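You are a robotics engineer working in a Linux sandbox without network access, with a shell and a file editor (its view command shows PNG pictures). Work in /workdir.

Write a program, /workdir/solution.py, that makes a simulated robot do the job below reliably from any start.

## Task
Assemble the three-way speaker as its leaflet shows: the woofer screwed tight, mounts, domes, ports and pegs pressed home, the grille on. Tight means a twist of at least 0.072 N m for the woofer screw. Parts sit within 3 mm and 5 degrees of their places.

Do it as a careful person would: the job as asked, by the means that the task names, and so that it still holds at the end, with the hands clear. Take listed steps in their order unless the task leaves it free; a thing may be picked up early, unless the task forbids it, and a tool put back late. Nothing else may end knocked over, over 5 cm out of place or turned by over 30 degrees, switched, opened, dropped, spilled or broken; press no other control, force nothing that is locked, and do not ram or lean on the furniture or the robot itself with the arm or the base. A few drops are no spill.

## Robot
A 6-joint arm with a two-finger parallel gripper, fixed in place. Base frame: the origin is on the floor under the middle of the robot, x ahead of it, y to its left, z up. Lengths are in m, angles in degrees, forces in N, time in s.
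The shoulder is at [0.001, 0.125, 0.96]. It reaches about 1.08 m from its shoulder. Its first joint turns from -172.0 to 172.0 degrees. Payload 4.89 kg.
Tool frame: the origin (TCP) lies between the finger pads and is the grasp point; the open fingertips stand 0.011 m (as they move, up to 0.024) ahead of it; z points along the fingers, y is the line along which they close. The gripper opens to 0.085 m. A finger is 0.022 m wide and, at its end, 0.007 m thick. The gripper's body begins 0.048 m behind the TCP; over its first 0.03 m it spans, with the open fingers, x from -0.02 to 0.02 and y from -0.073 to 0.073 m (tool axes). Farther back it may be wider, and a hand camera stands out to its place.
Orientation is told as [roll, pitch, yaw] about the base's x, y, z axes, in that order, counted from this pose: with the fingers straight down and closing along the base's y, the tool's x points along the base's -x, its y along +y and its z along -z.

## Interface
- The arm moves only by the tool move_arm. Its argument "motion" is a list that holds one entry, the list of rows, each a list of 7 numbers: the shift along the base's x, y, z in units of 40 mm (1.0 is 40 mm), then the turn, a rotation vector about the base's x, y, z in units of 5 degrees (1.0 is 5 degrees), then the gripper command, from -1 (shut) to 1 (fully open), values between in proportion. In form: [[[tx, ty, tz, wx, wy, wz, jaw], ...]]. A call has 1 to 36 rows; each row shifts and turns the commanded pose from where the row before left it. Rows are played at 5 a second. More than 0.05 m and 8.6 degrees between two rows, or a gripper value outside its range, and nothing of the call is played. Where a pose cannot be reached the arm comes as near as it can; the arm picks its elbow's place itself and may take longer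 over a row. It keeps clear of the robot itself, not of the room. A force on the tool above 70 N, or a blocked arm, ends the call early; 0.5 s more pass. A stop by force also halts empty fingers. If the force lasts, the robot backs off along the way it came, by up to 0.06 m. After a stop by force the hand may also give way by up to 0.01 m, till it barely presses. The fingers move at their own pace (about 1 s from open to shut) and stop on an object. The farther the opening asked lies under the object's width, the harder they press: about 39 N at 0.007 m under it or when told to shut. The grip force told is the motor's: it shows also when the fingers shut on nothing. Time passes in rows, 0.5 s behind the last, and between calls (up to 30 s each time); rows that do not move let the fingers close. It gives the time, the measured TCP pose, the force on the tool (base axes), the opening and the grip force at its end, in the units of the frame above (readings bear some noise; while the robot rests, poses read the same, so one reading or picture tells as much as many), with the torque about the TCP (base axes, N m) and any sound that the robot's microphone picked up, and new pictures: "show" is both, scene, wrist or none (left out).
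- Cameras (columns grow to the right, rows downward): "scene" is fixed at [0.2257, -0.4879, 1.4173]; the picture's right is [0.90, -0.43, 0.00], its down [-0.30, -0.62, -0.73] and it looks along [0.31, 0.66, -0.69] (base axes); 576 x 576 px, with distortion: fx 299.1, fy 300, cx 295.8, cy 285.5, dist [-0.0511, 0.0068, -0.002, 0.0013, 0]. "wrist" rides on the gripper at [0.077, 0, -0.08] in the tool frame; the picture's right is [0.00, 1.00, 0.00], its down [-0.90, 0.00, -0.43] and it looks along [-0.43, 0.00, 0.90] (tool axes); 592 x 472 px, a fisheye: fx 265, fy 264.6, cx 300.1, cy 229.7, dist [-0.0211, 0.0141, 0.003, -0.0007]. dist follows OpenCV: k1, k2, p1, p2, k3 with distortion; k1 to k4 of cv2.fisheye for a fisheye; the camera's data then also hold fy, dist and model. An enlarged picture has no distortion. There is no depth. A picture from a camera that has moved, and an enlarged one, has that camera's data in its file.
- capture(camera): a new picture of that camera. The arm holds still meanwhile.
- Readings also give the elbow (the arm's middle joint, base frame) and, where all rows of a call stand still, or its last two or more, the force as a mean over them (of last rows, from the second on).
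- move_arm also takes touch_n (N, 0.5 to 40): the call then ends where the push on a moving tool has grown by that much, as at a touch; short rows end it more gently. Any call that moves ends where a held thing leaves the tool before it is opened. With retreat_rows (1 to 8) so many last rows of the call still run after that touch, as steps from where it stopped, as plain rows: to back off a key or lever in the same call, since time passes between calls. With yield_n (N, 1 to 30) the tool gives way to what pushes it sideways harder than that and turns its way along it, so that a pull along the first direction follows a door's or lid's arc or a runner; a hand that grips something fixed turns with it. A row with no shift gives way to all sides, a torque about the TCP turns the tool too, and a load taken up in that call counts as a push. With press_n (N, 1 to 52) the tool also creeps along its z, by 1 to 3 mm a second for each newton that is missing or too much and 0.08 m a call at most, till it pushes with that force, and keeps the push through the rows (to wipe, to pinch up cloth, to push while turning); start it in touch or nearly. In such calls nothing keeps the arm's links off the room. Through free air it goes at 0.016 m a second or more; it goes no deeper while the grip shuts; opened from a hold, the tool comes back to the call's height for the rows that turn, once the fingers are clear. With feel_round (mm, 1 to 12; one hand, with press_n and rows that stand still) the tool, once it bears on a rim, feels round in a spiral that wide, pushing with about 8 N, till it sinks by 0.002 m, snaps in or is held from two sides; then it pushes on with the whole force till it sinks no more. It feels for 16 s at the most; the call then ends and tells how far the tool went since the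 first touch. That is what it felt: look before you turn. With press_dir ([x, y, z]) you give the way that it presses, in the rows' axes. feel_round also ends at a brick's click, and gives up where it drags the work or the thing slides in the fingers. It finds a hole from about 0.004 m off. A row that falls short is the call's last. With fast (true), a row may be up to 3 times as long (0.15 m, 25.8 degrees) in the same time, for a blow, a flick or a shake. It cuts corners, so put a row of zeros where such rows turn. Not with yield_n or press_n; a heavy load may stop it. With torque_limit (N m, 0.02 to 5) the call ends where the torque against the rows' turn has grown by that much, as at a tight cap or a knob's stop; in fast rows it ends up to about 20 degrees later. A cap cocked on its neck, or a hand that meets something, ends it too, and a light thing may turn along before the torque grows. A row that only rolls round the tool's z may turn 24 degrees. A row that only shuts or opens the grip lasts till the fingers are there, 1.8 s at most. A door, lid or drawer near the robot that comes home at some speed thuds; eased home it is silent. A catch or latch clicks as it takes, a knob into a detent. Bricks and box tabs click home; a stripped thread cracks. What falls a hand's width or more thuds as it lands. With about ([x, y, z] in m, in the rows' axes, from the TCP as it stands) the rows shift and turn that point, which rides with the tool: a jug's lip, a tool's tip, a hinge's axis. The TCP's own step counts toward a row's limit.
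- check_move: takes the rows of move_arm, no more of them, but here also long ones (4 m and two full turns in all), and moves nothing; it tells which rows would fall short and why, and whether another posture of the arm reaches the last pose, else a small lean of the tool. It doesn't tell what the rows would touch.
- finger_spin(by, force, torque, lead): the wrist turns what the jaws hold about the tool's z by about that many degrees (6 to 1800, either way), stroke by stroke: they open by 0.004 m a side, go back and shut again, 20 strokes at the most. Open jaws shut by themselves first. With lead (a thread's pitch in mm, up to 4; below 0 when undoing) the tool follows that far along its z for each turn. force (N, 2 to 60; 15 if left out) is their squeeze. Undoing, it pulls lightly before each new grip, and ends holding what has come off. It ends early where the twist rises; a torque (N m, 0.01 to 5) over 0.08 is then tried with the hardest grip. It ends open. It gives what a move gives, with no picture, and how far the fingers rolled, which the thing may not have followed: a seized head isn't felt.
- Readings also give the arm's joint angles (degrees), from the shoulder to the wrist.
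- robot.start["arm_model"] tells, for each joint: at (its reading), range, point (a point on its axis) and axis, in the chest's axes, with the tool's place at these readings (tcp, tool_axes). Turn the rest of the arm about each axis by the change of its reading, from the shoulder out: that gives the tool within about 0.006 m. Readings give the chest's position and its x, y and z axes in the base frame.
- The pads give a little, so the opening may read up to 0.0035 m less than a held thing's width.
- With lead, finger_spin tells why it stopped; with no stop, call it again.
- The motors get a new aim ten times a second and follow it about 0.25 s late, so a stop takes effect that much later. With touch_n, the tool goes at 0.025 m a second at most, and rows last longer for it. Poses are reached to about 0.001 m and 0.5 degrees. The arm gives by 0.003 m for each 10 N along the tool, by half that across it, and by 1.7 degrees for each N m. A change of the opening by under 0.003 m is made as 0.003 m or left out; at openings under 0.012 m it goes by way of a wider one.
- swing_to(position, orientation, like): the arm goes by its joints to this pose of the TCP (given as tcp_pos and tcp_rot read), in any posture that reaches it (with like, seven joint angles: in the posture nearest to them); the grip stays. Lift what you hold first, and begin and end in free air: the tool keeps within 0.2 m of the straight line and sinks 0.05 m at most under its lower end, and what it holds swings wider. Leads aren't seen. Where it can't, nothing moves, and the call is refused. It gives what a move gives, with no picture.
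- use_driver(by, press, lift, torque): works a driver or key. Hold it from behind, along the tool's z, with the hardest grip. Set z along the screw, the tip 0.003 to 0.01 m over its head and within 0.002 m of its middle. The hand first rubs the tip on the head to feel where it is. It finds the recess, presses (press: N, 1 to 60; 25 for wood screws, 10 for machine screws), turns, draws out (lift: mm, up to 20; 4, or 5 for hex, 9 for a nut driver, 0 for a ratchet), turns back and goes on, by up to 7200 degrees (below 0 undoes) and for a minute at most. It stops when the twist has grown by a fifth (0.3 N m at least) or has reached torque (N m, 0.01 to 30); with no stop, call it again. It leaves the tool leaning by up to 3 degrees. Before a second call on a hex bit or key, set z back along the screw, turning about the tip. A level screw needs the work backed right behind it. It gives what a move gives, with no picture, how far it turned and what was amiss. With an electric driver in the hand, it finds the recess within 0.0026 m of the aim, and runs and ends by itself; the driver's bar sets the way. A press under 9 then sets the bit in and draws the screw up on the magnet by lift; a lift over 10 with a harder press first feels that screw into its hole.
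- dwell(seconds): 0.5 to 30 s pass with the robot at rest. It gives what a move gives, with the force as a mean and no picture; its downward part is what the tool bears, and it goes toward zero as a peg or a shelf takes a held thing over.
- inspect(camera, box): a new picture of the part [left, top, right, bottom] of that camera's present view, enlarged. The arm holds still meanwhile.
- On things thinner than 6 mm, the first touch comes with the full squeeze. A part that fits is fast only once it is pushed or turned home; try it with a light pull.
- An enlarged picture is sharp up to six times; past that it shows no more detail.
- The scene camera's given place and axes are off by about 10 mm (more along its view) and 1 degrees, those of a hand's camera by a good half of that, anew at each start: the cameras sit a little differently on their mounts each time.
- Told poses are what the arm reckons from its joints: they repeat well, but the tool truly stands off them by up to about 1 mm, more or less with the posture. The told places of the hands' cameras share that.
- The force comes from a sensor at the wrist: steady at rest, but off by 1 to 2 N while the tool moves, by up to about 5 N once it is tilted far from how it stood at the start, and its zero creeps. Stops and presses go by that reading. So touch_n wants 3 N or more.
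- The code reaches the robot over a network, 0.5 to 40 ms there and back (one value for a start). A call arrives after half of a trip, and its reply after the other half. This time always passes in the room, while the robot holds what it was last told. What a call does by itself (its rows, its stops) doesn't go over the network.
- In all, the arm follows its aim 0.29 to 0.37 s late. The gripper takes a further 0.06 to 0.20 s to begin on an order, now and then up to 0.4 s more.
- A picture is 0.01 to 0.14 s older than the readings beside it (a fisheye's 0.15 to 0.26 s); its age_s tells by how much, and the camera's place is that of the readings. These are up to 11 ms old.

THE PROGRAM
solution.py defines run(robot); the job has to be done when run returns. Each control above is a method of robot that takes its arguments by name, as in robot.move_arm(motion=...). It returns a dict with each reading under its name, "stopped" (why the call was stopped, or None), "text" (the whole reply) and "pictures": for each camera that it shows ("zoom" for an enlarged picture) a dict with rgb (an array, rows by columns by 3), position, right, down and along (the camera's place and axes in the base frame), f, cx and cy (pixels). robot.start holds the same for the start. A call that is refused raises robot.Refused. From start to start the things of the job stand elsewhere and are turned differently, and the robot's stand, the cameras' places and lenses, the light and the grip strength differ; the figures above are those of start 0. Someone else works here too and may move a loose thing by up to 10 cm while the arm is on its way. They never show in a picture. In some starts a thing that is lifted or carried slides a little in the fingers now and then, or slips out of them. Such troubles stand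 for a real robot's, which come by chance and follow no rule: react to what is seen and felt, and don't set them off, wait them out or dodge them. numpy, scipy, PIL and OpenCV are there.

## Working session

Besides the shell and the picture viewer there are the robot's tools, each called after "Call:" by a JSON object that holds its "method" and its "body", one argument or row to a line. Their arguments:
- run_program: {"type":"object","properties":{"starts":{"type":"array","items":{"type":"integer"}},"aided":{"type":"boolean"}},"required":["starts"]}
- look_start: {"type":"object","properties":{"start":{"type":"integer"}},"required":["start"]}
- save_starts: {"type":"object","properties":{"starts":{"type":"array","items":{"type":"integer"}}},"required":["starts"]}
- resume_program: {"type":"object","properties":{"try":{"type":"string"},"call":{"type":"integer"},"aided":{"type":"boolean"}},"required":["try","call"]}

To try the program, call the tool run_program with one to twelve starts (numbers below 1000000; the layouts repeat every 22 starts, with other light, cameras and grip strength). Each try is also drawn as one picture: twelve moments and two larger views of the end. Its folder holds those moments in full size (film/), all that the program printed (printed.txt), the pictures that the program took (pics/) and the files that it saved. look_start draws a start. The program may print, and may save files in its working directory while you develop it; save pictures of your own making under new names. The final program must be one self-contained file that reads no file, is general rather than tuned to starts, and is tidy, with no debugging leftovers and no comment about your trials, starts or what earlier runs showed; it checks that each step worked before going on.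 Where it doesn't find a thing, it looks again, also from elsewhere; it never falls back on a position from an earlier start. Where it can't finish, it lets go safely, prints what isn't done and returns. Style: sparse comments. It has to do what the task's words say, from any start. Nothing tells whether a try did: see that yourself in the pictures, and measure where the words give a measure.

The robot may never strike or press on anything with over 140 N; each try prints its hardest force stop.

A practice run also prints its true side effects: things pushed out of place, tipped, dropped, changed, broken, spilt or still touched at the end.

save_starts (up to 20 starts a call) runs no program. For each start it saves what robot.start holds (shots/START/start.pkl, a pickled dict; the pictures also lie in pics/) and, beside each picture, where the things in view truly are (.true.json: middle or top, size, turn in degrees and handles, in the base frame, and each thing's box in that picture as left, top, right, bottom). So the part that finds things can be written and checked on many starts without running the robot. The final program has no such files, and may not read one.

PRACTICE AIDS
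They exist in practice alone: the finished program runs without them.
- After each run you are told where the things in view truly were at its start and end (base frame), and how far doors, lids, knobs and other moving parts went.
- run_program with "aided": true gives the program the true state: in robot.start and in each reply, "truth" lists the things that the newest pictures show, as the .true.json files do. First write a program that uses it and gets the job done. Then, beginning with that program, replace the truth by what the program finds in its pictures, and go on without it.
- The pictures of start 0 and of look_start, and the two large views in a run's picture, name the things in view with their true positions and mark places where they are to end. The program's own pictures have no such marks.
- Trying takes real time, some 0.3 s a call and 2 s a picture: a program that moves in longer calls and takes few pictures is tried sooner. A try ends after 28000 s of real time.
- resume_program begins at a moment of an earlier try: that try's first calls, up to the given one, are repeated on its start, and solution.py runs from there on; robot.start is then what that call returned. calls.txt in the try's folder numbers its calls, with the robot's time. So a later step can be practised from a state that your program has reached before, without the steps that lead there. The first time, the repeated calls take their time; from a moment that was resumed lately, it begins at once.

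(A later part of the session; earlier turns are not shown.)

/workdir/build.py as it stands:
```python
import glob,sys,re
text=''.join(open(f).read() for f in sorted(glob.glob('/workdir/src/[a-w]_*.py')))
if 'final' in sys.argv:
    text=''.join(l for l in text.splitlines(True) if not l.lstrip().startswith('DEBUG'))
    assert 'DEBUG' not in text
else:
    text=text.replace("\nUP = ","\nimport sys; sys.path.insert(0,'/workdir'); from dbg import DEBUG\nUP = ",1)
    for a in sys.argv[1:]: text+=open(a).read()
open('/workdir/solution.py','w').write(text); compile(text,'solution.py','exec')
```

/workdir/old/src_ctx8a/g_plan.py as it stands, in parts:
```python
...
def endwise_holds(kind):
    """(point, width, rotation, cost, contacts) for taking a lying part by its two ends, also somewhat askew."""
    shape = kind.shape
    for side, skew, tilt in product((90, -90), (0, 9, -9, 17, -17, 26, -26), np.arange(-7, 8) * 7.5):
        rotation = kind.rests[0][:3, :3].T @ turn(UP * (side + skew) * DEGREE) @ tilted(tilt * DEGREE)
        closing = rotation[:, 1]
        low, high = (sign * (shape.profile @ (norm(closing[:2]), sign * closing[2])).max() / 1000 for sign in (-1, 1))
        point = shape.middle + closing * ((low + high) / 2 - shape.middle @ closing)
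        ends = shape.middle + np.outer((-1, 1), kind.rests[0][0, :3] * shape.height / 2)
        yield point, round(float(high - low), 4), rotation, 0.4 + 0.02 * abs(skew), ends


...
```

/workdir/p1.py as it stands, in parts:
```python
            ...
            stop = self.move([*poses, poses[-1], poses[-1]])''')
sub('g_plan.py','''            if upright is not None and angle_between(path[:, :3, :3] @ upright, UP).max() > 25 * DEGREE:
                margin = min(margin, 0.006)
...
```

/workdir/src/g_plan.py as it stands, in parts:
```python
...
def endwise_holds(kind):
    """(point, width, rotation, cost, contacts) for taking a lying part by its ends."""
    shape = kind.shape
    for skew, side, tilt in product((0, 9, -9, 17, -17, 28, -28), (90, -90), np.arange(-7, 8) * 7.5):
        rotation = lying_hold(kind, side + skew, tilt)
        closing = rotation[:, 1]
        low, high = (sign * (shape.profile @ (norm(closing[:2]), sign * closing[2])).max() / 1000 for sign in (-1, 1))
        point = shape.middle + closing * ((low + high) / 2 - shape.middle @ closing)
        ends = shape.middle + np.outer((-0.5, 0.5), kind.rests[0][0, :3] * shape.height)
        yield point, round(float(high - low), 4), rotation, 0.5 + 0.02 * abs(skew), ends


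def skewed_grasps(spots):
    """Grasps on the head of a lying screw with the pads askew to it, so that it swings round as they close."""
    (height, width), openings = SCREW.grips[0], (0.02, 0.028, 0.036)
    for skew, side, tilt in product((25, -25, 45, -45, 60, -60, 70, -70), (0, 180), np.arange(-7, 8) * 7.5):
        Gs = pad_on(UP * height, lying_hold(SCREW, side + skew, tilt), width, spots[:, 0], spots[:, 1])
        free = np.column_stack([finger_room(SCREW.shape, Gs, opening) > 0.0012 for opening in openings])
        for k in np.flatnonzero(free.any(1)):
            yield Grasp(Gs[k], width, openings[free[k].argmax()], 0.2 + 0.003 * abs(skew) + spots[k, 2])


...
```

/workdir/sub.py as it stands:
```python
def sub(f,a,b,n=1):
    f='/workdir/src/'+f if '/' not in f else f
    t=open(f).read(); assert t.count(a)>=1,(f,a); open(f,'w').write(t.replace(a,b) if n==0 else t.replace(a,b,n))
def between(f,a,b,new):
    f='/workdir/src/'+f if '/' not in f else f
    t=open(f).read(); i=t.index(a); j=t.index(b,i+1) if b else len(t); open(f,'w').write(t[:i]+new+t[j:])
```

```bash
cd /workdir; grep TRIAL runs/051_start126/log.txt | cut -c1-150
```

```text
 290.9   179 TRIAL 30 0 w 15.1 -> 0.0093 0.0093 left 0 moved [0.73 2.71 0.  ] turned 25.62 off pred 4.101
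 313.9   193 TRIAL 45 0 w 17.7 -> 0.0087 0.0087 left 0 moved [-0.23  1.14  0.  ] turned 43.06 off pred 1.501
 336.8   210 TRIAL 60 0 w 19.9 -> 0.0087 0.0087 left 0.2314 moved [-2.07 -3.82  0.  ] turned 66.33 off pred 6.967
 358.9   224 TRIAL 30 0 w 15.1 -> 0.0093 0.0093 left 0.6084 moved [-0.11 -0.15  0.  ] turned 21.25 off pred 8.473
 380.9   238 TRIAL 45 0 w 17.7 -> 0.0087 0.0087 left 0 moved [-2.89  2.64  0.  ] turned 38.52 off pred 6.047
 404.6   256 TRIAL 60 0 w 19.9 -> 0.0087 0.0087 left 0.2284 moved [6.04 5.19 0.  ] turned 63.84 off pred 4.463
 426.8   275 TRIAL 15 0 w 11.4 -> 0.0093 0.0093 left 0 moved [0.36 0.32 0.  ] turned 8.488 off pred 8.488
 448.2   293 TRIAL 30 15 w 15.1 -> 0.0087 0.0087 left 0.5931 moved [ 0.59 -0.66  0.  ] turned 28.68 off pred 1.04
 472.6   316 TRIAL 45 15 w 17.7 -> 0.0041 0.0041 left 0.2828 moved [-1.01 -1.25  0.  ] turned 43.29 off pred 1.271
 504.4   353 TRIAL 60 15 w 19.9 -> 0.0087 0.0041 left 0 moved [ 7.51  1.08 -0.49] turned 26.04 off pred 85.3
 534.9   376 TRIAL 45 25 w 17.7 -> 0.0087 0.0087 left 0 moved [ 1.8  -0.37  0.  ] turned 32.03 off pred 12.55
 557.1   393 TRIAL 75 0 w 20.7 -> 0.0209 0.0209 left 0 moved [-0.86  1.55  0.  ] turned 1.327 off pred 1.327
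 579.3   411 TRIAL 45 8 w 17.7 -> 0.0087 0.0087 left 0 moved [ 1.91 -1.21  0.  ] turned 43.46 off pred 1.103
 601.5   433 TRIAL 30 8 w 15.1 -> 0.0093 0.0093 left 0.4441 moved [ 0.82 -0.66  0.  ] turned 24.32 off pred 5.401
```

```bash
cd /workdir; cat > _ed.py <<'EOF'
from sub import *
sub('g_plan.py','0.5 + 0.02 * abs(skew)','0.4 + 0.02 * abs(skew)')
sub('g_plan.py','0.2 + 0.003 * abs(skew)','0.15 + 0.0055 * abs(skew)')
EOF
python3 _ed.py; python3 build.py; cp -r src old/src_ctx9a; python3 -m pyflakes solution.py 2>/dev/null | head; grep -n "later_look" -A8 dbg.py | head -30
```

```text
15:    def later_look(s,job,thing):
16-        if thing.kind.name=='peg': s('peg after snap'); job.sight(thing)
17-    def keep(s,picture,arm): pass
18-    def move(s,arm,chain,guards):
19-        if s.quiet: return
20-        r=arm.reply
21-        with open('moves.pkl','ab') as f: pickle.dump(dict(t=r['time'],chain=chain,T=arm.T,stop=r['stopped'],guards=guards,F=r['ft_force'],M=r['moment'],q=r['joint angles'],w=r['grip_width']),f)
22-        if r['stopped'] or r.get('heard') or any('reach' in k for k in r): s('   move',guards,'|',(r['stopped'] or '').split(';')[0].replace('the force on the tool changed by as much as was asked','touch'),'|',r.get('heard') or '',*[k for k in r if 'reach' in k],'F',r['ft_force'],'err',(arm.T-chain[-1])[:3,3]*1000)
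23-    def fit(s,what,thing,T,q,views,*more,shape=None):
```

Call:
{"method": "run_program", "body": {
  "starts": [146,148,140,152,153,132]
}}

```text
start 146: the program ran to its end; ended at 1512 s after 741 calls; force stops 0; side effects: none; picture: runs/054_start146/film.png
truly, at the start (base frame, m): three-way cabinet middle [0.742, 0.318, 0.758], turned -45.0 degrees; square woofer middle [0.991, 0.255, 0.753], turned 123.0 degrees; slatted grille middle [0.504, 0.542, 0.725], turned -50.0 degrees; woofer screw middle [0.503, 0.226, 0.723], turned 154.0 degrees; midrange mount middle [0.589, 0.268, 0.74], turned -8.0 degrees; dome midrange middle [0.899, -0.082, 0.739], turned -50.0 degrees; tweeter mount middle [0.799, 0.095, 0.735], turned 37.0 degrees; dome tweeter middle [0.771, -0.037, 0.734], turned -134.0 degrees; bass port middle [0.895, 0.128, 0.736], turned -53.0 degrees; bass port middle [0.64, 0.152, 0.736], turned 5.0 degrees; grille peg middle [0.384, 0.307, 0.727], turned 178.0 degrees; grille peg middle [0.519, 0.38, 0.727], turned -165.0 degrees; grille peg middle [0.374, 0.337, 0.727], turned -133.0 degrees; grille peg middle [0.606, 0.395, 0.727], turned 119.0 degrees; peg block middle [0.4, 0.384, 0.73], turned -67.0 degrees; screw block middle [0.788, 0.025, 0.73], turned -45.0 degrees
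truly, at the end (base frame, m): three-way cabinet middle [0.74, 0.319, 0.758], turned -45.0 degrees; square woofer middle [0.696, 0.362, 0.785], turned 135.0 degrees; slatted grille middle [0.74, 0.319, 0.831], turned -45.0 degrees; midrange mount middle [0.757, 0.302, 0.782], turned -24.0 degrees; dome midrange middle [0.757, 0.302, 0.795], turned -21.0 degrees; tweeter mount middle [0.81, 0.248, 0.787], turned 52.0 degrees; dome tweeter middle [0.81, 0.248, 0.8], turned -120.0 degrees; bass port middle [0.753, 0.236, 0.778], turned 123.0 degrees; bass port middle [0.823, 0.305, 0.778], turned 125.0 degrees; grille peg middle [0.782, 0.183, 0.812], turned 120.0 degrees; leaflet middle [0.846, 0.544, 0.853], turned -51.0 degrees; screw block middle [0.788, 0.025, 0.73], turned -45.0 degrees; electric cross screwdriver middle [1.053, 0.047, 0.879], turned 19.0 degrees
truly, parts that move: way bar (green end pushed in: it drives in; red: o slides from -5 (shut) to 5 (open) mm: 5 at the start, 5 to 5 on the way, 5 at the end
the port was not made out in the fingers; trying again
the peg could not be taken where it was; trying again
stopped in row 4: the held thing left the tool; trying again
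stopped in row 17: the held thing left the tool; trying again
The speaker is assembled.

start 148: the program ran to its end; ended at 1472 s after 727 calls; force stops 0; side effects: none; picture: runs/054_start148/film.png
truly, at the start (base frame, m): three-way cabinet middle [0.495, -0.566, 0.758], turned -135.0 degrees; square woofer middle [0.411, -0.795, 0.753], turned 27.0 degrees; slatted grille middle [0.804, -0.41, 0.725], turned -158.0 degrees; woofer screw middle [0.277, -0.61, 0.723], turned -143.0 degrees; woofer screw middle [0.487, -0.424, 0.723], turned 65.0 degrees; woofer screw middle [0.325, -0.639, 0.723], turned 171.0 degrees; midrange mount middle [0.647, -0.613, 0.74], turned -106.0 degrees; dome midrange middle [0.285, -0.744, 0.739], turned 6.0 degrees; tweeter mount middle [0.438, -0.389, 0.735], turned -33.0 degrees; dome tweeter middle [0.061, -0.698, 0.734], turned 117.0 degrees; bass port middle [0.305, -0.487, 0.736], turned 71.0 degrees; bass port middle [0.387, -0.506, 0.736], turned -126.0 degrees; grille peg middle [0.732, -0.496, 0.736], turned 14.0 degrees; grille peg middle [0.736, -0.4, 0.736], turned -163.0 degrees; grille peg middle [0.836, -0.365, 0.727], turned 104.0 degrees; grille peg middle [0.467, -0.28, 0.727], turned -17.0 degrees
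truly, at the end (base frame, m): three-way cabinet middle [0.495, -0.565, 0.758], turned -135.0 degrees; square woofer middle [0.539, -0.521, 0.785], turned 45.0 degrees; slatted grille middle [0.494, -0.565, 0.831], turned -135.0 degrees; midrange mount middle [0.478, -0.582, 0.782], turned -90.0 degrees; dome midrange middle [0.478, -0.582, 0.795], turned 21.0 degrees; tweeter mount middle [0.424, -0.636, 0.787], turned -49.0 degrees; dome tweeter middle [0.424, -0.636, 0.8], turned 146.0 degrees; bass port middle [0.482, -0.648, 0.778], turned 45.0 degrees; bass port middle [0.412, -0.579, 0.778], turned 28.0 degrees; grille peg middle [0.63, -0.523, 0.812], turned -134.0 degrees; grille peg middle [0.359, -0.608, 0.812], turned 26.0 degrees; grille peg middle [0.537, -0.429, 0.812], turned 48.0 degrees; leaflet middle [0.631, -0.849, 0.853], turned -135.0 degrees; electric cross screwdriver middle [0.155, -0.754, 0.879], turned -50.0 degrees; cross screwdriver middle [0.209, -0.817, 0.821], turned -50.0 degrees; screw block middle [0.202, -0.612, 0.73], turned -135.0 degrees
The speaker is assembled.

start 140: the program ran to its end; ended at 1424 s after 685 calls; force stops 0; side effects: none; picture: runs/054_start140/film.png
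truly, at the start (base frame, m): three-way cabinet middle [0.741, 0.428, 0.758], turned -44.0 degrees; square woofer middle [0.887, 0.265, 0.753], turned -22.0 degrees; slatted grille middle [0.48, 0.694, 0.725], turned -36.0 degrees; woofer screw middle [0.499, 0.33, 0.723], turned -124.0 degrees; midrange mount middle [0.573, 0.387, 0.74], turned -100.0 degrees; dome midrange middle [0.66, 0.203, 0.739], turned -131.0 degrees; tweeter mount middle [0.401, 0.397, 0.735], turned 159.0 degrees; dome tweeter middle [0.905, 0.1, 0.734], turned 105.0 degrees; bass port middle [0.62, 0.292, 0.736], turned -32.0 degrees; bass port middle [0.716, 0.258, 0.736], turned 158.0 degrees; grille peg middle [0.505, 0.706, 0.736], turned 9.0 degrees; grille peg middle [0.682, 0.634, 0.727], turned -114.0 degrees; grille peg middle [0.573, 0.587, 0.737], turned -5.0 degrees; grille peg middle [0.575, 0.628, 0.737], turned -111.0 degrees; peg block middle [0.389, 0.502, 0.73], turned -45.0 degrees
truly, at the end (base frame, m): three-way cabinet middle [0.741, 0.427, 0.758], turned -44.0 degrees; square woofer middle [0.696, 0.47, 0.785], turned -44.0 degrees; slatted grille middle [0.741, 0.427, 0.831], turned -44.0 degrees; midrange mount middle [0.758, 0.411, 0.782], turned -113.0 degrees; dome midrange middle [0.758, 0.411, 0.795], turned -114.0 degrees; tweeter mount middle [0.813, 0.358, 0.787], turned 146.0 degrees; dome tweeter middle [0.813, 0.358, 0.8], turned 122.0 degrees; bass port middle [0.824, 0.416, 0.778], turned -120.0 degrees; bass port middle [0.756, 0.345, 0.778], turned 138.0 degrees; grille peg middle [0.787, 0.292, 0.812], turned 167.0 degrees; leaflet middle [0.861, 0.674, 0.853], turned -45.0 degrees; electric cross screwdriver middle [1.007, 0.177, 0.879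], turned 16.0 degrees; way bar (green end pushed in: it drives in; red: o middle [1.008, 0.172, 0.828], slid to 0.005 (shut -0.005, open 0.005); screw block middle [0.753, 0.131, 0.73], turned -45.0 degrees
truly, parts that move: electric cross screwdriver shaft turns from 0 (shut) to 360 (open) degrees: 0 at the start, 0 to 0 on the way, 0 at the end; way bar (green end pushed in: it drives in; red: o slides from -5 (shut) to 5 (open) mm: 5 at the start, 5 to 5 on the way, 5 at the end
the screw was not gripped; trying again
stopped in row 3: the held thing left the tool; trying again
The speaker is assembled.

start 152: the program ran to its end; ended at 1760 s after 736 calls; force stops 0; side effects: none; picture: runs/054_start152/film.png
truly, at the start (base frame, m): three-way cabinet middle [0.636, -0.354, 0.758], turned -135.0 degrees; square woofer middle [0.515, -0.523, 0.753], turned -134.0 degrees; slatted grille middle [0.877, -0.088, 0.725], turned -127.0 degrees; midrange mount middle [0.594, -0.16, 0.74], turned 130.0 degrees; dome midrange middle [0.44, -0.447, 0.739], turned -108.0 degrees; tweeter mount middle [0.558, -0.255, 0.735], turned -128.0 degrees; dome tweeter middle [0.249, -0.593, 0.734], turned -42.0 degrees; bass port middle [0.472, -0.298, 0.736], turned -180.0 degrees; bass port middle [0.399, -0.281, 0.736], turned 50.0 degrees; grille peg middle [0.876, 0.005, 0.735], turned -118.0 degrees; grille peg middle [0.812, -0.15, 0.737], turned -21.0 degrees; grille peg middle [0.922, -0.034, 0.727], turned -36.0 degrees; grille peg middle [0.739, 0.06, 0.727], turned 154.0 degrees; electric cross screwdriver middle [0.418, -0.624, 0.879], turned -39.0 degrees; screw block middle [0.343, -0.4, 0.73], turned -135.0 degrees; way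 bar (green end pushed in: it drives in; red: o middle [0.415, -0.628, 0.828], slid to 0.005 (shut -0.005, open 0.005)
truly, at the end (base frame, m): three-way cabinet middle [0.636, -0.354, 0.758], turned -135.0 degrees; square woofer middle [0.68, -0.31, 0.785], turned -135.0 degrees; slatted grille middle [0.877, -0.088, 0.725], turned -127.0 degrees; woofer screw middle [0.68, -0.257, 0.799], turned 4.0 degrees; woofer screw middle [0.522, -0.651, 0.723], turned 62.0 degrees; woofer screw middle [0.733, -0.31, 0.799], turned 42.0 degrees; midrange mount middle [0.594, -0.16, 0.74], turned 130.0 degrees; dome midrange middle [0.44, -0.447, 0.739], turned -108.0 degrees; tweeter mount middle [0.558, -0.255, 0.735], turned -128.0 degrees; dome tweeter middle [0.249, -0.593, 0.734], turned -42.0 degrees; bass port middle [0.472, -0.298, 0.736], turned -180.0 degrees; bass port middle [0.399, -0.281, 0.736], turned 50.0 degrees; grille peg middle [0.812, -0.15, 0.737], turned -21.0 degrees; grille peg middle [0.922, -0.034, 0.727], turned -36.0 degrees; grille peg middle [0.739, 0.06, 0.727], turned 154.0 degrees; electric cross screwdriver middle [0.418, -0.624, 0.879], turned -39.0 degrees
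truly, parts that move: way bar (green end pushed in: it drives in; red: o slides from -5 (shut) to 5 (open) mm: 5 at the start, 5 to 5 on the way, 5 at the end; electric cross screwdriver shaft turns from 0 (shut) to 360 (open) degrees: 0 at the start, 0 to 0 on the way, 0 at the end
stopped in row 3: the held thing left the tool; trying again
stopped in row 18: the held thing left the tool; trying again
the screw cannot be got at; trying again
no loose screw was found; trying again
the screw cannot be got at; trying again
no loose screw was found; trying again
no loose screw was found
Not done: screw 4 set in, screw 1 tight, screw 2 tight, screw 3 tight, screw 4 tight, midrange mount home, tweeter mount home, midrange dome home, tweeter dome home, port 1 home, port 2 home, peg 1 home, peg 2 home, peg 3 home, peg 4 home, grille home

start 153: the program ran to its end; ended at 2165 s after 875 calls; force stops 0; side effects: tw port1 on the floor; picture: runs/054_start153/film.png
truly, at the start (base frame, m): three-way cabinet middle [0.8, 0.1, 0.758], turned -90.0 degrees; square woofer middle [0.836, -0.116, 0.753], turned -171.0 degrees; slatted grille middle [0.792, 0.463, 0.725], turned -112.0 degrees; woofer screw middle [0.629, -0.027, 0.723], turned -75.0 degrees; midrange mount middle [0.649, 0.208, 0.74], turned 170.0 degrees; dome midrange middle [0.614, 0.036, 0.739], turned -159.0 degrees; tweeter mount middle [0.621, 0.122, 0.735], turned -65.0 degrees; dome tweeter middle [0.682, -0.187, 0.734], turned -82.0 degrees; bass port middle [0.561, -0.075, 0.736], turned -30.0 degrees; bass port middle [0.947, -0.109, 0.736], turned -42.0 degrees; grille peg middle [0.583, 0.394, 0.727], turned 137.0 degrees; grille peg middle [0.566, 0.343, 0.727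], turned -98.0 degrees; grille peg middle [0.769, 0.382, 0.737], turned -177.0 degrees; peg block middle [0.63, 0.38, 0.73], turned -90.0 degrees
truly, at the end (base frame, m): three-way cabinet middle [0.795, 0.1, 0.758], turned -90.0 degrees; square woofer middle [0.795, 0.162, 0.785], turned -180.0 degrees; slatted grille middle [0.792, 0.463, 0.725], turned -112.0 degrees; midrange mount middle [0.795, 0.076, 0.782], turned 126.0 degrees; dome midrange middle [0.795, 0.076, 0.795], turned -143.0 degrees; tweeter mount middle [0.795, 0.0, 0.787], turned -82.0 degrees; dome tweeter middle [0.795, 0.0, 0.8], turned -68.0 degrees; bass port middle [0.844, 0.032, 0.778], turned 107.0 degrees; grille peg middle [0.583, 0.394, 0.727], turned 137.0 degrees; grille peg middle [0.566, 0.343, 0.727], turned -98.0 degrees; grille peg middle [0.911, 0.216, 0.727], turned 69.0 degrees; grille peg middle [0.769, 0.382, 0.737], turned -177.0 degrees; leaflet middle [1.112, 0.162, 0.853], turned -91.0 degrees; peg block middle [0.63, 0.38, 0.73], turned -90.0 degrees; screw block middle [0.625, -0.14, 0.73], turned -90.0 degrees
truly, parts that move: way bar (green end pushed in: it drives in; red: o slides from -5 (shut) to 5 (open) mm: 5 at the start, 5 to 5 on the way, 5 at the end; electric cross screwdriver shaft turns from 0 (shut) to 360 (open) degrees: 0 at the start, 0 to 0 on the way, 0 at the end
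stopped in row 6: the held thing left the tool; trying again
no loose port was found; trying again
no loose port was found; trying again
no loose port was found
Not done: port 2 home, peg 1 home, peg 2 home, peg 3 home, peg 4 home, grille home

start 132: the program ran to its end; ended at 1342 s after 668 calls; force stops 0; side effects: none; picture: runs/054_start132/film.png
truly, at the start (base frame, m): three-way cabinet middle [0.761, 0.528, 0.758], turned 45.0 degrees; square woofer middle [0.876, 0.364, 0.753], turned -53.0 degrees; slatted grille middle [0.513, 0.739, 0.725], turned -26.0 degrees; woofer screw middle [0.667, 0.192, 0.723], turned 125.0 degrees; woofer screw middle [0.789, 0.311, 0.723], turned -38.0 degrees; woofer screw middle [0.706, 0.343, 0.723], turned -33.0 degrees; midrange mount middle [0.521, 0.38, 0.74], turned -158.0 degrees; dome midrange middle [0.834, 0.237, 0.739], turned -73.0 degrees; tweeter mount middle [0.692, 0.255, 0.735], turned -67.0 degrees; dome tweeter middle [0.788, 0.08, 0.734], turned 165.0 degrees; bass port middle [0.604, 0.266, 0.736], turned 62.0 degrees; bass port middle [0.947, 0.056, 0.736], turned -11.0 degrees; grille peg middle [0.539, 0.661, 0.737], turned 7.0 degrees; grille peg middle [0.575, 0.703, 0.736], turned 64.0 degrees; grille peg middle [0.598, 0.727, 0.737], turned 115.0 degrees; grille peg middle [0.485, 0.648, 0.732], turned -92.0 degrees
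truly, at the end (base frame, m): three-way cabinet middle [0.761, 0.527, 0.758], turned 45.0 degrees; square woofer middle [0.717, 0.484, 0.785], turned -45.0 degrees; slatted grille middle [0.761, 0.528, 0.831], turned -135.0 degrees; midrange mount middle [0.777, 0.544, 0.782], turned -158.0 degrees; dome midrange middle [0.777, 0.544, 0.795], turned -57.0 degrees; tweeter mount middle [0.831, 0.598, 0.787], turned 171.0 degrees; dome tweeter middle [0.831, 0.598, 0.8], turned -164.0 degrees; bass port middle [0.774, 0.61, 0.778], turned 163.0 degrees; bass port middle [0.843, 0.541, 0.778], turned -120.0 degrees; grille peg middle [0.803, 0.663, 0.812], turned -164.0 degrees; grille peg middle [0.896, 0.57, 0.812], turned -165.0 degrees; leaflet middle [0.959, 0.692, 0.853], turned -45.0 degrees; peg block middle [0.424, 0.537, 0.73], turned -45.0 degrees
The speaker is assembled.
```

```bash
cd /workdir; for s in 146 140 152 153; do echo "== $s"; grep -n -B7 "TROUBLE" runs/054_start$s/log.txt | cut -c1-200 | head -60; done
```

```text
== 146
314- 925.8  1137 plan port direct True cost 1.10/2.65 grasp 0.46 w 35/46 lean 39>45 r 0.63>0.82 z 761.5
315- 934.1  1141    #78 examine port q 0.89 d [ 0.19  0.09 -0.  ] rot [ 0.   -0.   -0.18]
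316- 939.8  1143 grip port width 0.0348 miss [-0.04  0.16  0.2 ] left 0 air 4.075
317- 947.8  1150    #79 regauge port q 0.21 d [-0.52  1.05  0.03] rot [ 0.11 -0.07 -0.01]
318- 947.8  1150    #80 regauge port q 0.24 d [ 0.92 -1.98  0.34] rot [-6.46 -3.35 -0.03]
319- 947.8  1150    #81 regauge port q 0.27 d [ 0.71 -2.2   2.41] rot [-7.58 -3.51 -0.14]
320- 955.5  1155    move {'touch_n': 4} | stopped in row 2: touch |  F [2.4, -4.3, 2.2] err [-0.46 -0.63 32.19]
321: 958.2  1156 TROUBLE the port was not made out in the fingers
--
419-1262.3  1439    #121 register cabinet q 0.9 d [-0.27 -0.33  0.06] rot [ 0.    0.   -0.06]
420-1262.3  1439    #122 sight peg q 0.9 d [ 0.59 -0.48 -0.18] rot [ 1.46  1.42 -0.  ] rise -0.19 astray 0.1 tilt [0.72 1.3 ]
421-1262.3  1439 checkpoint 2 cpu 113 MB 721
422-1262.3  1439 ===== peg 4 home
423-1271.1  1459    #123 anyhow peg q 0.88 d [0. 0. 0.] rot [0. 0. 0.] axis [0.82 0.57 0.  ] at [-148.74  -40.67    6.68] evidence 0.74356174 mat 0.5375
424-1285.0  1467    #124 examine peg q 0.86 d [0.04 0.08 0.14] rot [ 0.11 -0.16  0.04]
425-1288.6  1471    #125 examine peg q 0.72 d [-0.07 -0.05  0.22] rot [-0.11  0.15 -0.01]
426:1288.6  1478 TROUBLE the peg could not be taken where it was
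427-1288.6  1484 plan peg direct False cost 4.07/4.18 grasp 1.56 w 51/62 lean 15>2 r 0.65>0.57 z 726.8
428-1312.1  1496    #126 examine peg q 0.65 d [-0.    0.1  -0.35] rot [-0.03  0.05  0.03]
429-1318.9  1500 grip peg width 0.0507 miss [0.61 0.07 0.09] left 0 air 2.851
430-1320.3  1501    move {} | stopped in row 4: the held thing left the tool |  F [-0.2, -0.7, 0.9] err [-0.37  0.39  0.23]
431:1320.3  1501 TROUBLE stopped in row 4: the held thing left the tool
--
433-1326.2  1506    cand peg [612. 321. 726.] 0.52 0.72 0.41 0.52
434-1326.2  1506    cand peg [741. 461. 725.] 0.48 0 0.14 0.9
435-1334.4  1521    #127 anyhow peg q 0.7 d [0. 0. 0.] rot [0. 0. 0.] axis [ 0.62  0.79 -0.  ] at [-178.36  -51.25    6.68] evidence 0.7233475 mat 0.585
436-1334.4  1525 plan peg direct False cost 2.76/3.53 grasp 1.38 w 51/62 lean 4>15 r 0.63>0.60 z 726.8
437-1353.5  1534    #128 examine peg q 0.62 d [-0.11 -0.46  0.  ] rot [-0.05  0.05 -0.3 ]
438-1360.2  1538 grip peg width 0.0507 miss [0.27 0.05 0.28] left 0 air 3.102
439-1365.8  1541    move {} | stopped in row 17: the held thing left the tool | thud F [-1.6, 1.2, -0.3] err [ -1.65  39.19 122.95]
440:1365.8  1541 TROUBLE stopped in row 17: the held thing left the tool
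== 140
108- 173.0   339    #12 register cabinet q 0.94 d [ 0.   -0.01 -0.07] rot [ 0.    0.   -0.02]
109- 173.0   340    #13 sight screw q 0.9 d [ 0.1  -0.04  0.22] rot [0.09 1.59 0.  ] rise 4.72 astray 0.14 tilt [1.22 1.03]
110- 173.0   340 checkpoint 18 cpu 75 MB 527
111- 173.0   340 ===== screw 2 set in
112- 173.0   343 plan screw direct True cost 2.55/3.48 grasp 1.10 w 9/20 lean 60>23 r 0.77>0.82 z 792.2
113- 186.0   351    #14 examine screw q 0.33 d [0.05 0.32 0.  ] rot [0.  0.  2.5]
114- 191.7   354 grip screw width 0 miss [-0.47  0.41  0.36] left 0 air 0.59
115: 194.4   356 TROUBLE the screw was not gripped
--
143- 288.6   464    #26 sight screw q 0.88 d [-0.08  0.13  0.4 ] rot [-0.07 -0.79  0.  ] rise 4.9 astray 0.16 tilt [-0.61 -0.5 ]
144- 288.6   464 checkpoint 16 cpu 93 MB 527
145- 288.6   464 ===== screw 4 set in
146- 288.6   470 plan screw direct False cost 1.90/4.42 grasp 1.20 w 9/28 lean 30>30 r 1.02>0.88 z 722.8
147- 300.0   477    #27 examine screw q 0.4 d [-0.93 -0.    0.  ] rot [ 0.    0.   -5.79]
148- 306.3   481 grip screw width 0.0092 miss [0.1  0.16 0.04] left 0 air 0.4797
149- 307.4   482    move {} | stopped in row 3: the held thing left the tool |  F [0.8, 0.8, 0.1] err [-0.1 -0.6 -2.7]
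150: 307.4   482 TROUBLE stopped in row 3: the held thing left the tool
== 152
118- 207.7   359    #21 sight screw q 0.83 d [0.07 0.04 0.32] rot [-0.09  1.86 -0.  ] rise 4.83 astray 0.11 tilt [-1.37  1.26]
119- 207.7   359 checkpoint 17 cpu 69 MB 528
120- 207.7   359 ===== screw 3 set in
121- 207.7   367 plan screw direct False cost 1.28/3.73 grasp 0.95 w 9/36 lean 7>8 r 0.79>0.65 z 722.2
122- 220.9   376    #22 examine screw q 0.48 d [-0.43 -0.18  0.  ] rot [-0.   -0.   -1.53]
123- 226.6   380 grip screw width 0.0084 miss [-0.65  0.13  0.43] left 0 air 1.693
124- 227.5   380    move {} | stopped in row 3: the held thing left the tool |  F [-0.5, -1.1, 1.0] err [-1.1  1.  -2.4]
125: 227.5   380 TROUBLE stopped in row 3: the held thing left the tool
--
128- 232.4   386    cand screw [ 685. -584.  723.] 0.46 0.36 0.51 0.97
129- 232.4   386    cand screw [ 650. -542.  723.] 0.34 0.3 0.92 0.47
130- 246.1   405    #23 anyhow screw q 0.69 d [0. 0. 0.] rot [0. 0. 0.] axis [0.93 0.35 0.14] at [131.13 146.26   3.79] evidence 0.47668847 mat 1
131- 246.1   410 plan screw direct False cost 0.87/3.35 grasp 0.55 w 9/20 lean 7>7 r 0.80>0.74 z 722.2
132- 265.7   422    #24 examine screw q 0.43 d [ 0.07 -0.21  0.  ] rot [-0.    0.   -0.31]
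133- 271.6   426 grip screw width 0.0088 miss [-0.05 -0.07  0.49] left 0 air 0.3997
134- 277.0   433    move {} | stopped in row 18: the held thing left the tool | thud F [0.3, -0.9, 0.3] err [225.93  54.62   2.59]
135: 277.0   433 TROUBLE stopped in row 18: the held thing left the tool
136- 282.6   438    cand screw [ 521. -653.  723.] 0.62 0.41 0.61 0.65
137- 293.7   456    #25 anyhow screw q 0.4 d [0. 0. 0.] rot [0. 0. 0.] axis [ 0.79 -0.6   0.14] at [295.97 129.19   3.79] evidence 0.34827885 mat 0.4287
138- 312.0   478    #26 anyhow screw q 0.65 d [0. 0. 0.] rot [0. 0. 0.] axis [ 0.8  -0.59  0.14] at [291.08 128.95   3.79] evidence 0.4237908 mat 0.618
139- 327.9   492    #27 examine screw q 0.47 d [-0.11  0.27  0.  ] rot [ 0.    0.   -1.14]
140- 331.1   496    #28 examine screw q 0.55 d [0.02 0.06 0.  ] rot [-0.    0.    0.03]
141- 331.1   499 nudge None
142: 331.1   503 TROUBLE the screw cannot be got at
--
230- 770.6   951    #49 anyhow screw q 0.25 d [0. 0. 0.] rot [0. 0. 0.] axis [0.99 0.06 0.14] at [65.32 48.91 79.66] evidence 0.40396512 mat 1
231- 793.2   973    #50 anyhow screw q 0.25 d [0. 0. 0.] rot [0. 0. 0.] axis [ 0.66 -0.74  0.14] at [-612.88  214.64    4.1 ] evidence 0.7610893 mat 0.3596
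232- 810.5   991    #51 anyhow screw q 0.19 d [0. 0. 0.] rot [0. 0. 0.] axis [ 0. -0. -1.] at [21.85 20.07 86.05] evidence 0.39289758 mat 0
233- 826.7  1009    #52 anyhow screw q 0.17 d [0. 0. 0.] rot [0. 0. 0.] axis [-0.25  0.12 -0.96] at [ -5.1  -75.96  87.19] evidence 0.49803922 mat 0.25
234- 844.4  1029    #53 anyhow screw q 0.28 d [0. 0. 0.] rot [0. 0. 0.] axis [-0.53  0.84  0.14] at [-30.66  -9.37  79.66] evidence 0.29328975 mat 1
235- 867.3  1049    #54 anyhow screw q 0.32 d [0. 0. 0.] rot [0. 0. 0.] axis [0.74 0.67 0.01] at [ 28.9  201.21   6.7 ] evidence 0.84788674 mat 0.4375
236- 888.1  1069    #55 anyhow screw q 0 d [0. 0. 0.] rot [0. 0. 0.] axis [0.58 0.8  0.14] at [446.25  39.38   4.1 ] evidence 0.0 mat 1
237: 888.1  1069 TROUBLE no loose screw was found
--
253- 963.3  1132    cand screw [ 776. -699.  723.] 0.53 0.27 0.53 0.92
254- 963.3  1132    cand screw [ 685. -583.  723.] 0.46 0.39 0.51 0.98
255- 970.0  1138    cand screw [ 521. -652.  723.] 0.63 0.61 0.59 0.73
256- 979.5  1152    #58 anyhow screw q 0.64 d [0. 0. 0.] rot [0. 0. 0.] axis [ 0.79 -0.6   0.14] at [290.98 128.76   4.1 ] evidence 0.39764705 mat 0.6355
257- 990.3  1158    #59 examine screw q 0.55 d [ 0.12 -0.06  0.  ] rot [ 0.    0.   -0.01]
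258- 995.6  1162    #60 examine screw q 0.51 d [-0.25  0.35  0.  ] rot [-0.    0.    0.06]
259- 995.6  1165 nudge None
260: 995.6  1168 TROUBLE the screw cannot be got at
--
313-1298.3  1461    #71 anyhow screw q 0.2 d [0. 0. 0.] rot [0. 0. 0.] axis [-0.71  0.71 -0.  ] at [137.4   57.8   77.39] evidence 0.36013073 mat 0.5625
314-1319.5  1485    #72 anyhow screw q 0.11 d [0. 0. 0.] rot [0. 0. 0.] axis [ 0.7   0.47 -0.54] at [330.49 428.67   8.73] evidence 0.7803922 mat 0.3125
315-1347.0  1506    #73 anyhow screw q 0.23 d [0. 0. 0.] rot [0. 0. 0.] axis [ 0.67 -0.73  0.14] at [-612.8  228.9    4.1] evidence 0.7525926 mat 0.375
316-1363.9  1525    #74 anyhow screw q 0.12 d [0. 0. 0.] rot [0. 0. 0.] axis [ 0.06 -0.29  0.96] at [-21.54 -76.96  84.91] evidence 0.4566013 mat 0.3483
317-1380.1  1543    #75 anyhow screw q 0.16 d [0. 0. 0.] rot [0. 0. 0.] axis [ 0.59 -0.58 -0.55] at [  4.34 -91.29  80.04] evidence 0.3256645 mat 0.4803
318-1397.6  1559    #76 anyhow screw q 0.33 d [0. 0. 0.] rot [0. 0. 0.] axis [ 0.15  0.2  -0.97] at [127.36  64.54  81.61] evidence 0.24901961 mat 0.25
319-1414.8  1577    #77 anyhow screw q 0.33 d [0. 0. 0.] rot [0. 0. 0.] axis [0.69 0.72 0.14] at [-635.65  153.4     4.1 ] evidence 0.64239657 mat 0.4375
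320:1414.8  1577 TROUBLE no loose screw was found
--
360-1648.3  1834    #86 anyhow screw q 0.26 d [0. 0. 0.] rot [0. 0. 0.] axis [ 0.81 -0.56  0.14] at [45.86  8.77 79.66] evidence 0.40396512 mat 1
361-1664.5  1852    #87 anyhow screw q 0.14 d [0. 0. 0.] rot [0. 0. 0.] axis [ 0.08  0.32 -0.94] at [  9.39 -80.04  69.51] evidence 0.27045754 mat 0.3866
362-1681.4  1871    #88 anyhow screw q 0.29 d [0. 0. 0.] rot [0. 0. 0.] axis [ 0.01 -0.02  1.  ] at [-25.12  35.82  79.46] evidence 0.23041394 mat 0
363-1697.7  1891    #89 anyhow screw q 0.28 d [0. 0. 0.] rot [0. 0. 0.] axis [-0.21 -0.04  0.98] at [-100.31  -37.15   80.3 ] evidence 0.24575165 mat 0
364-1714.2  1911    #90 anyhow screw q 0.18 d [0. 0. 0.] rot [0. 0. 0.] axis [0.15 0.3  0.94] at [107.11 -84.63  85.41] evidence 0.4637037 mat 0.4004
365-1731.9  1931    #91 anyhow screw q 0.31 d [0. 0. 0.] rot [0. 0. 0.] axis [-0.75 -0.65  0.14] at [-38.77 205.96   4.1 ] evidence 0.66413945 mat 0.4375
366-1748.5  1951    #92 anyhow screw q 0.29 d [0. 0. 0.] rot [0. 0. 0.] axis [0.09 0.03 1.  ] at [-98.41 -38.5   79.28] evidence 0.20444444 mat 0
367:1748.5  1951 TROUBLE no loose screw was found
== 153
345-1092.9  1264    move {'touch_n': 4} | stopped in row 9: touch |  F [-0.4, 0.1, 0.8] err [0.1  0.5  1.08]
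346-1095.6  1267 plan port direct True cost 0.89/2.40 grasp 0.16 w 35/46 lean 39>45 r 0.73>0.69 z 763.0
347-1103.9  1272    #91 examine port q 0.88 d [1.26 4.18 0.  ] rot [-0.   -0.   -0.72]
348-1103.9  1273 plan port direct True cost 0.56/2.06 grasp 0.16 w 35/46 lean 39>45 r 0.73>0.69 z 763.0
349-1106.7  1276    #92 examine port q 0.69 d [0.25 0.1  0.  ] rot [ 0.   -0.   -0.04]
350-1112.4  1279 grip port width 0.0335 miss [ 0.04  0.54 -0.24] left 0 air 4.539
351-1115.4  1282    move {} | stopped in row 6: the held thing left the tool | thud F [-0.6, 0.4, -0.2] err [ -26.88 -166.67   70.94]
352:1115.4  1282 TROUBLE stopped in row 6: the held thing left the tool
--
458-1421.4  1594    cand port [793.  -7. 809.] 0.51 0.57 0.02 0.87
459-1436.1  1614    #102 anyhow port q 0 d [0. 0. 0.] rot [0. 0. 0.] axis [-1.   -0.02  0.04] at [137.37  35.65  20.52] evidence 0.019123156 mat 0.5312
460-1453.4  1637    #103 anyhow port q 0.3 d [0. 0. 0.] rot [0. 0. 0.] axis [-0.08  0.05  1.  ] at [92.16 -4.3  70.92] evidence 0.2166997 mat 0
461-1472.9  1660    #104 anyhow port q 0.3 d [0. 0. 0.] rot [0. 0. 0.] axis [-0.01 -0.01  1.  ] at [95.45 -7.17 92.93] evidence 0.30341485 mat 0
462-1491.7  1683    #105 anyhow port q 0.22 d [0. 0. 0.] rot [0. 0. 0.] axis [ 0.26  0.18 -0.95] at [ 21.45  -0.2  113.4 ] evidence 0.5924653 mat 0
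463-1512.0  1703    #106 anyhow port q 0 d [0. 0. 0.] rot [0. 0. 0.] axis [0.01 1.   0.02] at [109.91  72.34  14.95] evidence 0.0022912535 mat 0.4375
464-1528.5  1722    #107 anyhow port q 0 d [0. 0. 0.] rot [0. 0. 0.] axis [-0. -1. -0.] at [-94.7  -93.32  -2.95] evidence 0.0030403174 mat 0.6246
465:1528.5  1722 TROUBLE no loose port was found
--
562-1701.2  1915    #111 anyhow port q 0.29 d [0. 0. 0.] rot [0. 0. 0.] axis [-0.08  0.09 -0.99] at [ 21.98   2.08 113.1 ] evidence 0.62621725 mat 0
563-1724.0  1942    #112 anyhow port q 0.2 d [0. 0. 0.] rot [0. 0. 0.] axis [ 0.1  -0.15  0.98] at [  9.9   -6.71 109.85] evidence 0.63436884 mat 0
564-1745.5  1968    #113 anyhow port q 0.2 d [0. 0. 0.] rot [0. 0. 0.] axis [-0.14  0.05  0.99] at [-20.25  -1.   105.2 ] evidence 0.46375853 mat 0
565-1767.2  1996    #114 anyhow port q 0.27 d [0. 0. 0.] rot [0. 0. 0.] axis [ 0.12  0.03 -0.99] at [ 98.84  -8.57 111.98] evidence 0.410575 mat 0.1167
566-1790.3  2026    #115 anyhow port q 0.21 d [0. 0. 0.] rot [0. 0. 0.] axis [0.   0.66 0.75] at [-61.68  37.76 110.08] evidence 0.5039436 mat 0.09375
567-1813.4  2056    #116 anyhow port q 0.22 d [0. 0. 0.] rot [0. 0. 0.] axis [0. 0. 1.] at [-30.35 -32.49 102.5 ] evidence 0.57462 mat 0
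568-1835.9  2085    #117 anyhow port q 0.2 d [0. 0. 0.] rot [0. 0. 0.] axis [ 0.18 -0.03 -0.98] at [-90.04  30.16  94.57] evidence 0.3389293 mat 0
569:1835.9  2085 TROUBLE no loose port was found
--
671-2021.0  2292    #121 anyhow port q 0.02 d [0. 0. 0.] rot [0. 0. 0.] axis [0.39 0.13 0.91] at [-89.25 106.56  28.67] evidence 0.059440408 mat 0.5938
672-2040.3  2317    #122 anyhow port q 0.21 d [0. 0. 0.] rot [0. 0. 0.] axis [ 0.    1.   -0.03] at [-83.52  23.49  97.46] evidence 0.47424543 mat 1
673-2060.6  2342    #123 anyhow port q 0.21 d [0. 0. 0.] rot [0. 0. 0.] axis [ 0.06 -0.2   0.98] at [-93.86 -32.9  103.13] evidence 0.56787837 mat 0
674-2081.3  2366    #124 anyhow port q 0.2 d [0. 0. 0.] rot [0. 0. 0.] axis [ 1.    0.03 -0.05] at [-86.23  20.38  91.65] evidence 0.5055739 mat 1
675-2101.0  2391    #125 anyhow port q 0.2 d [0. 0. 0.] rot [0. 0. 0.] axis [-0.22 -0.13 -0.97] at [ 32.78   4.71 115.04] evidence 0.8282882 mat 0
676-2125.4  2415    #126 anyhow port q 0.31 d [0. 0. 0.] rot [0. 0. 0.] axis [ 0.75 -0.02  0.66] at [-78.97 235.53  25.31] evidence 0.98876405 mat 0.04571
677-2151.1  2441    #127 anyhow port q 0.35 d [0. 0. 0.] rot [0. 0. 0.] axis [0.03 1.   0.  ] at [ 55.5  233.63  22.18] evidence 0.20326062 mat 0.007721
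678:2151.1  2442 TROUBLE no loose port was found
```

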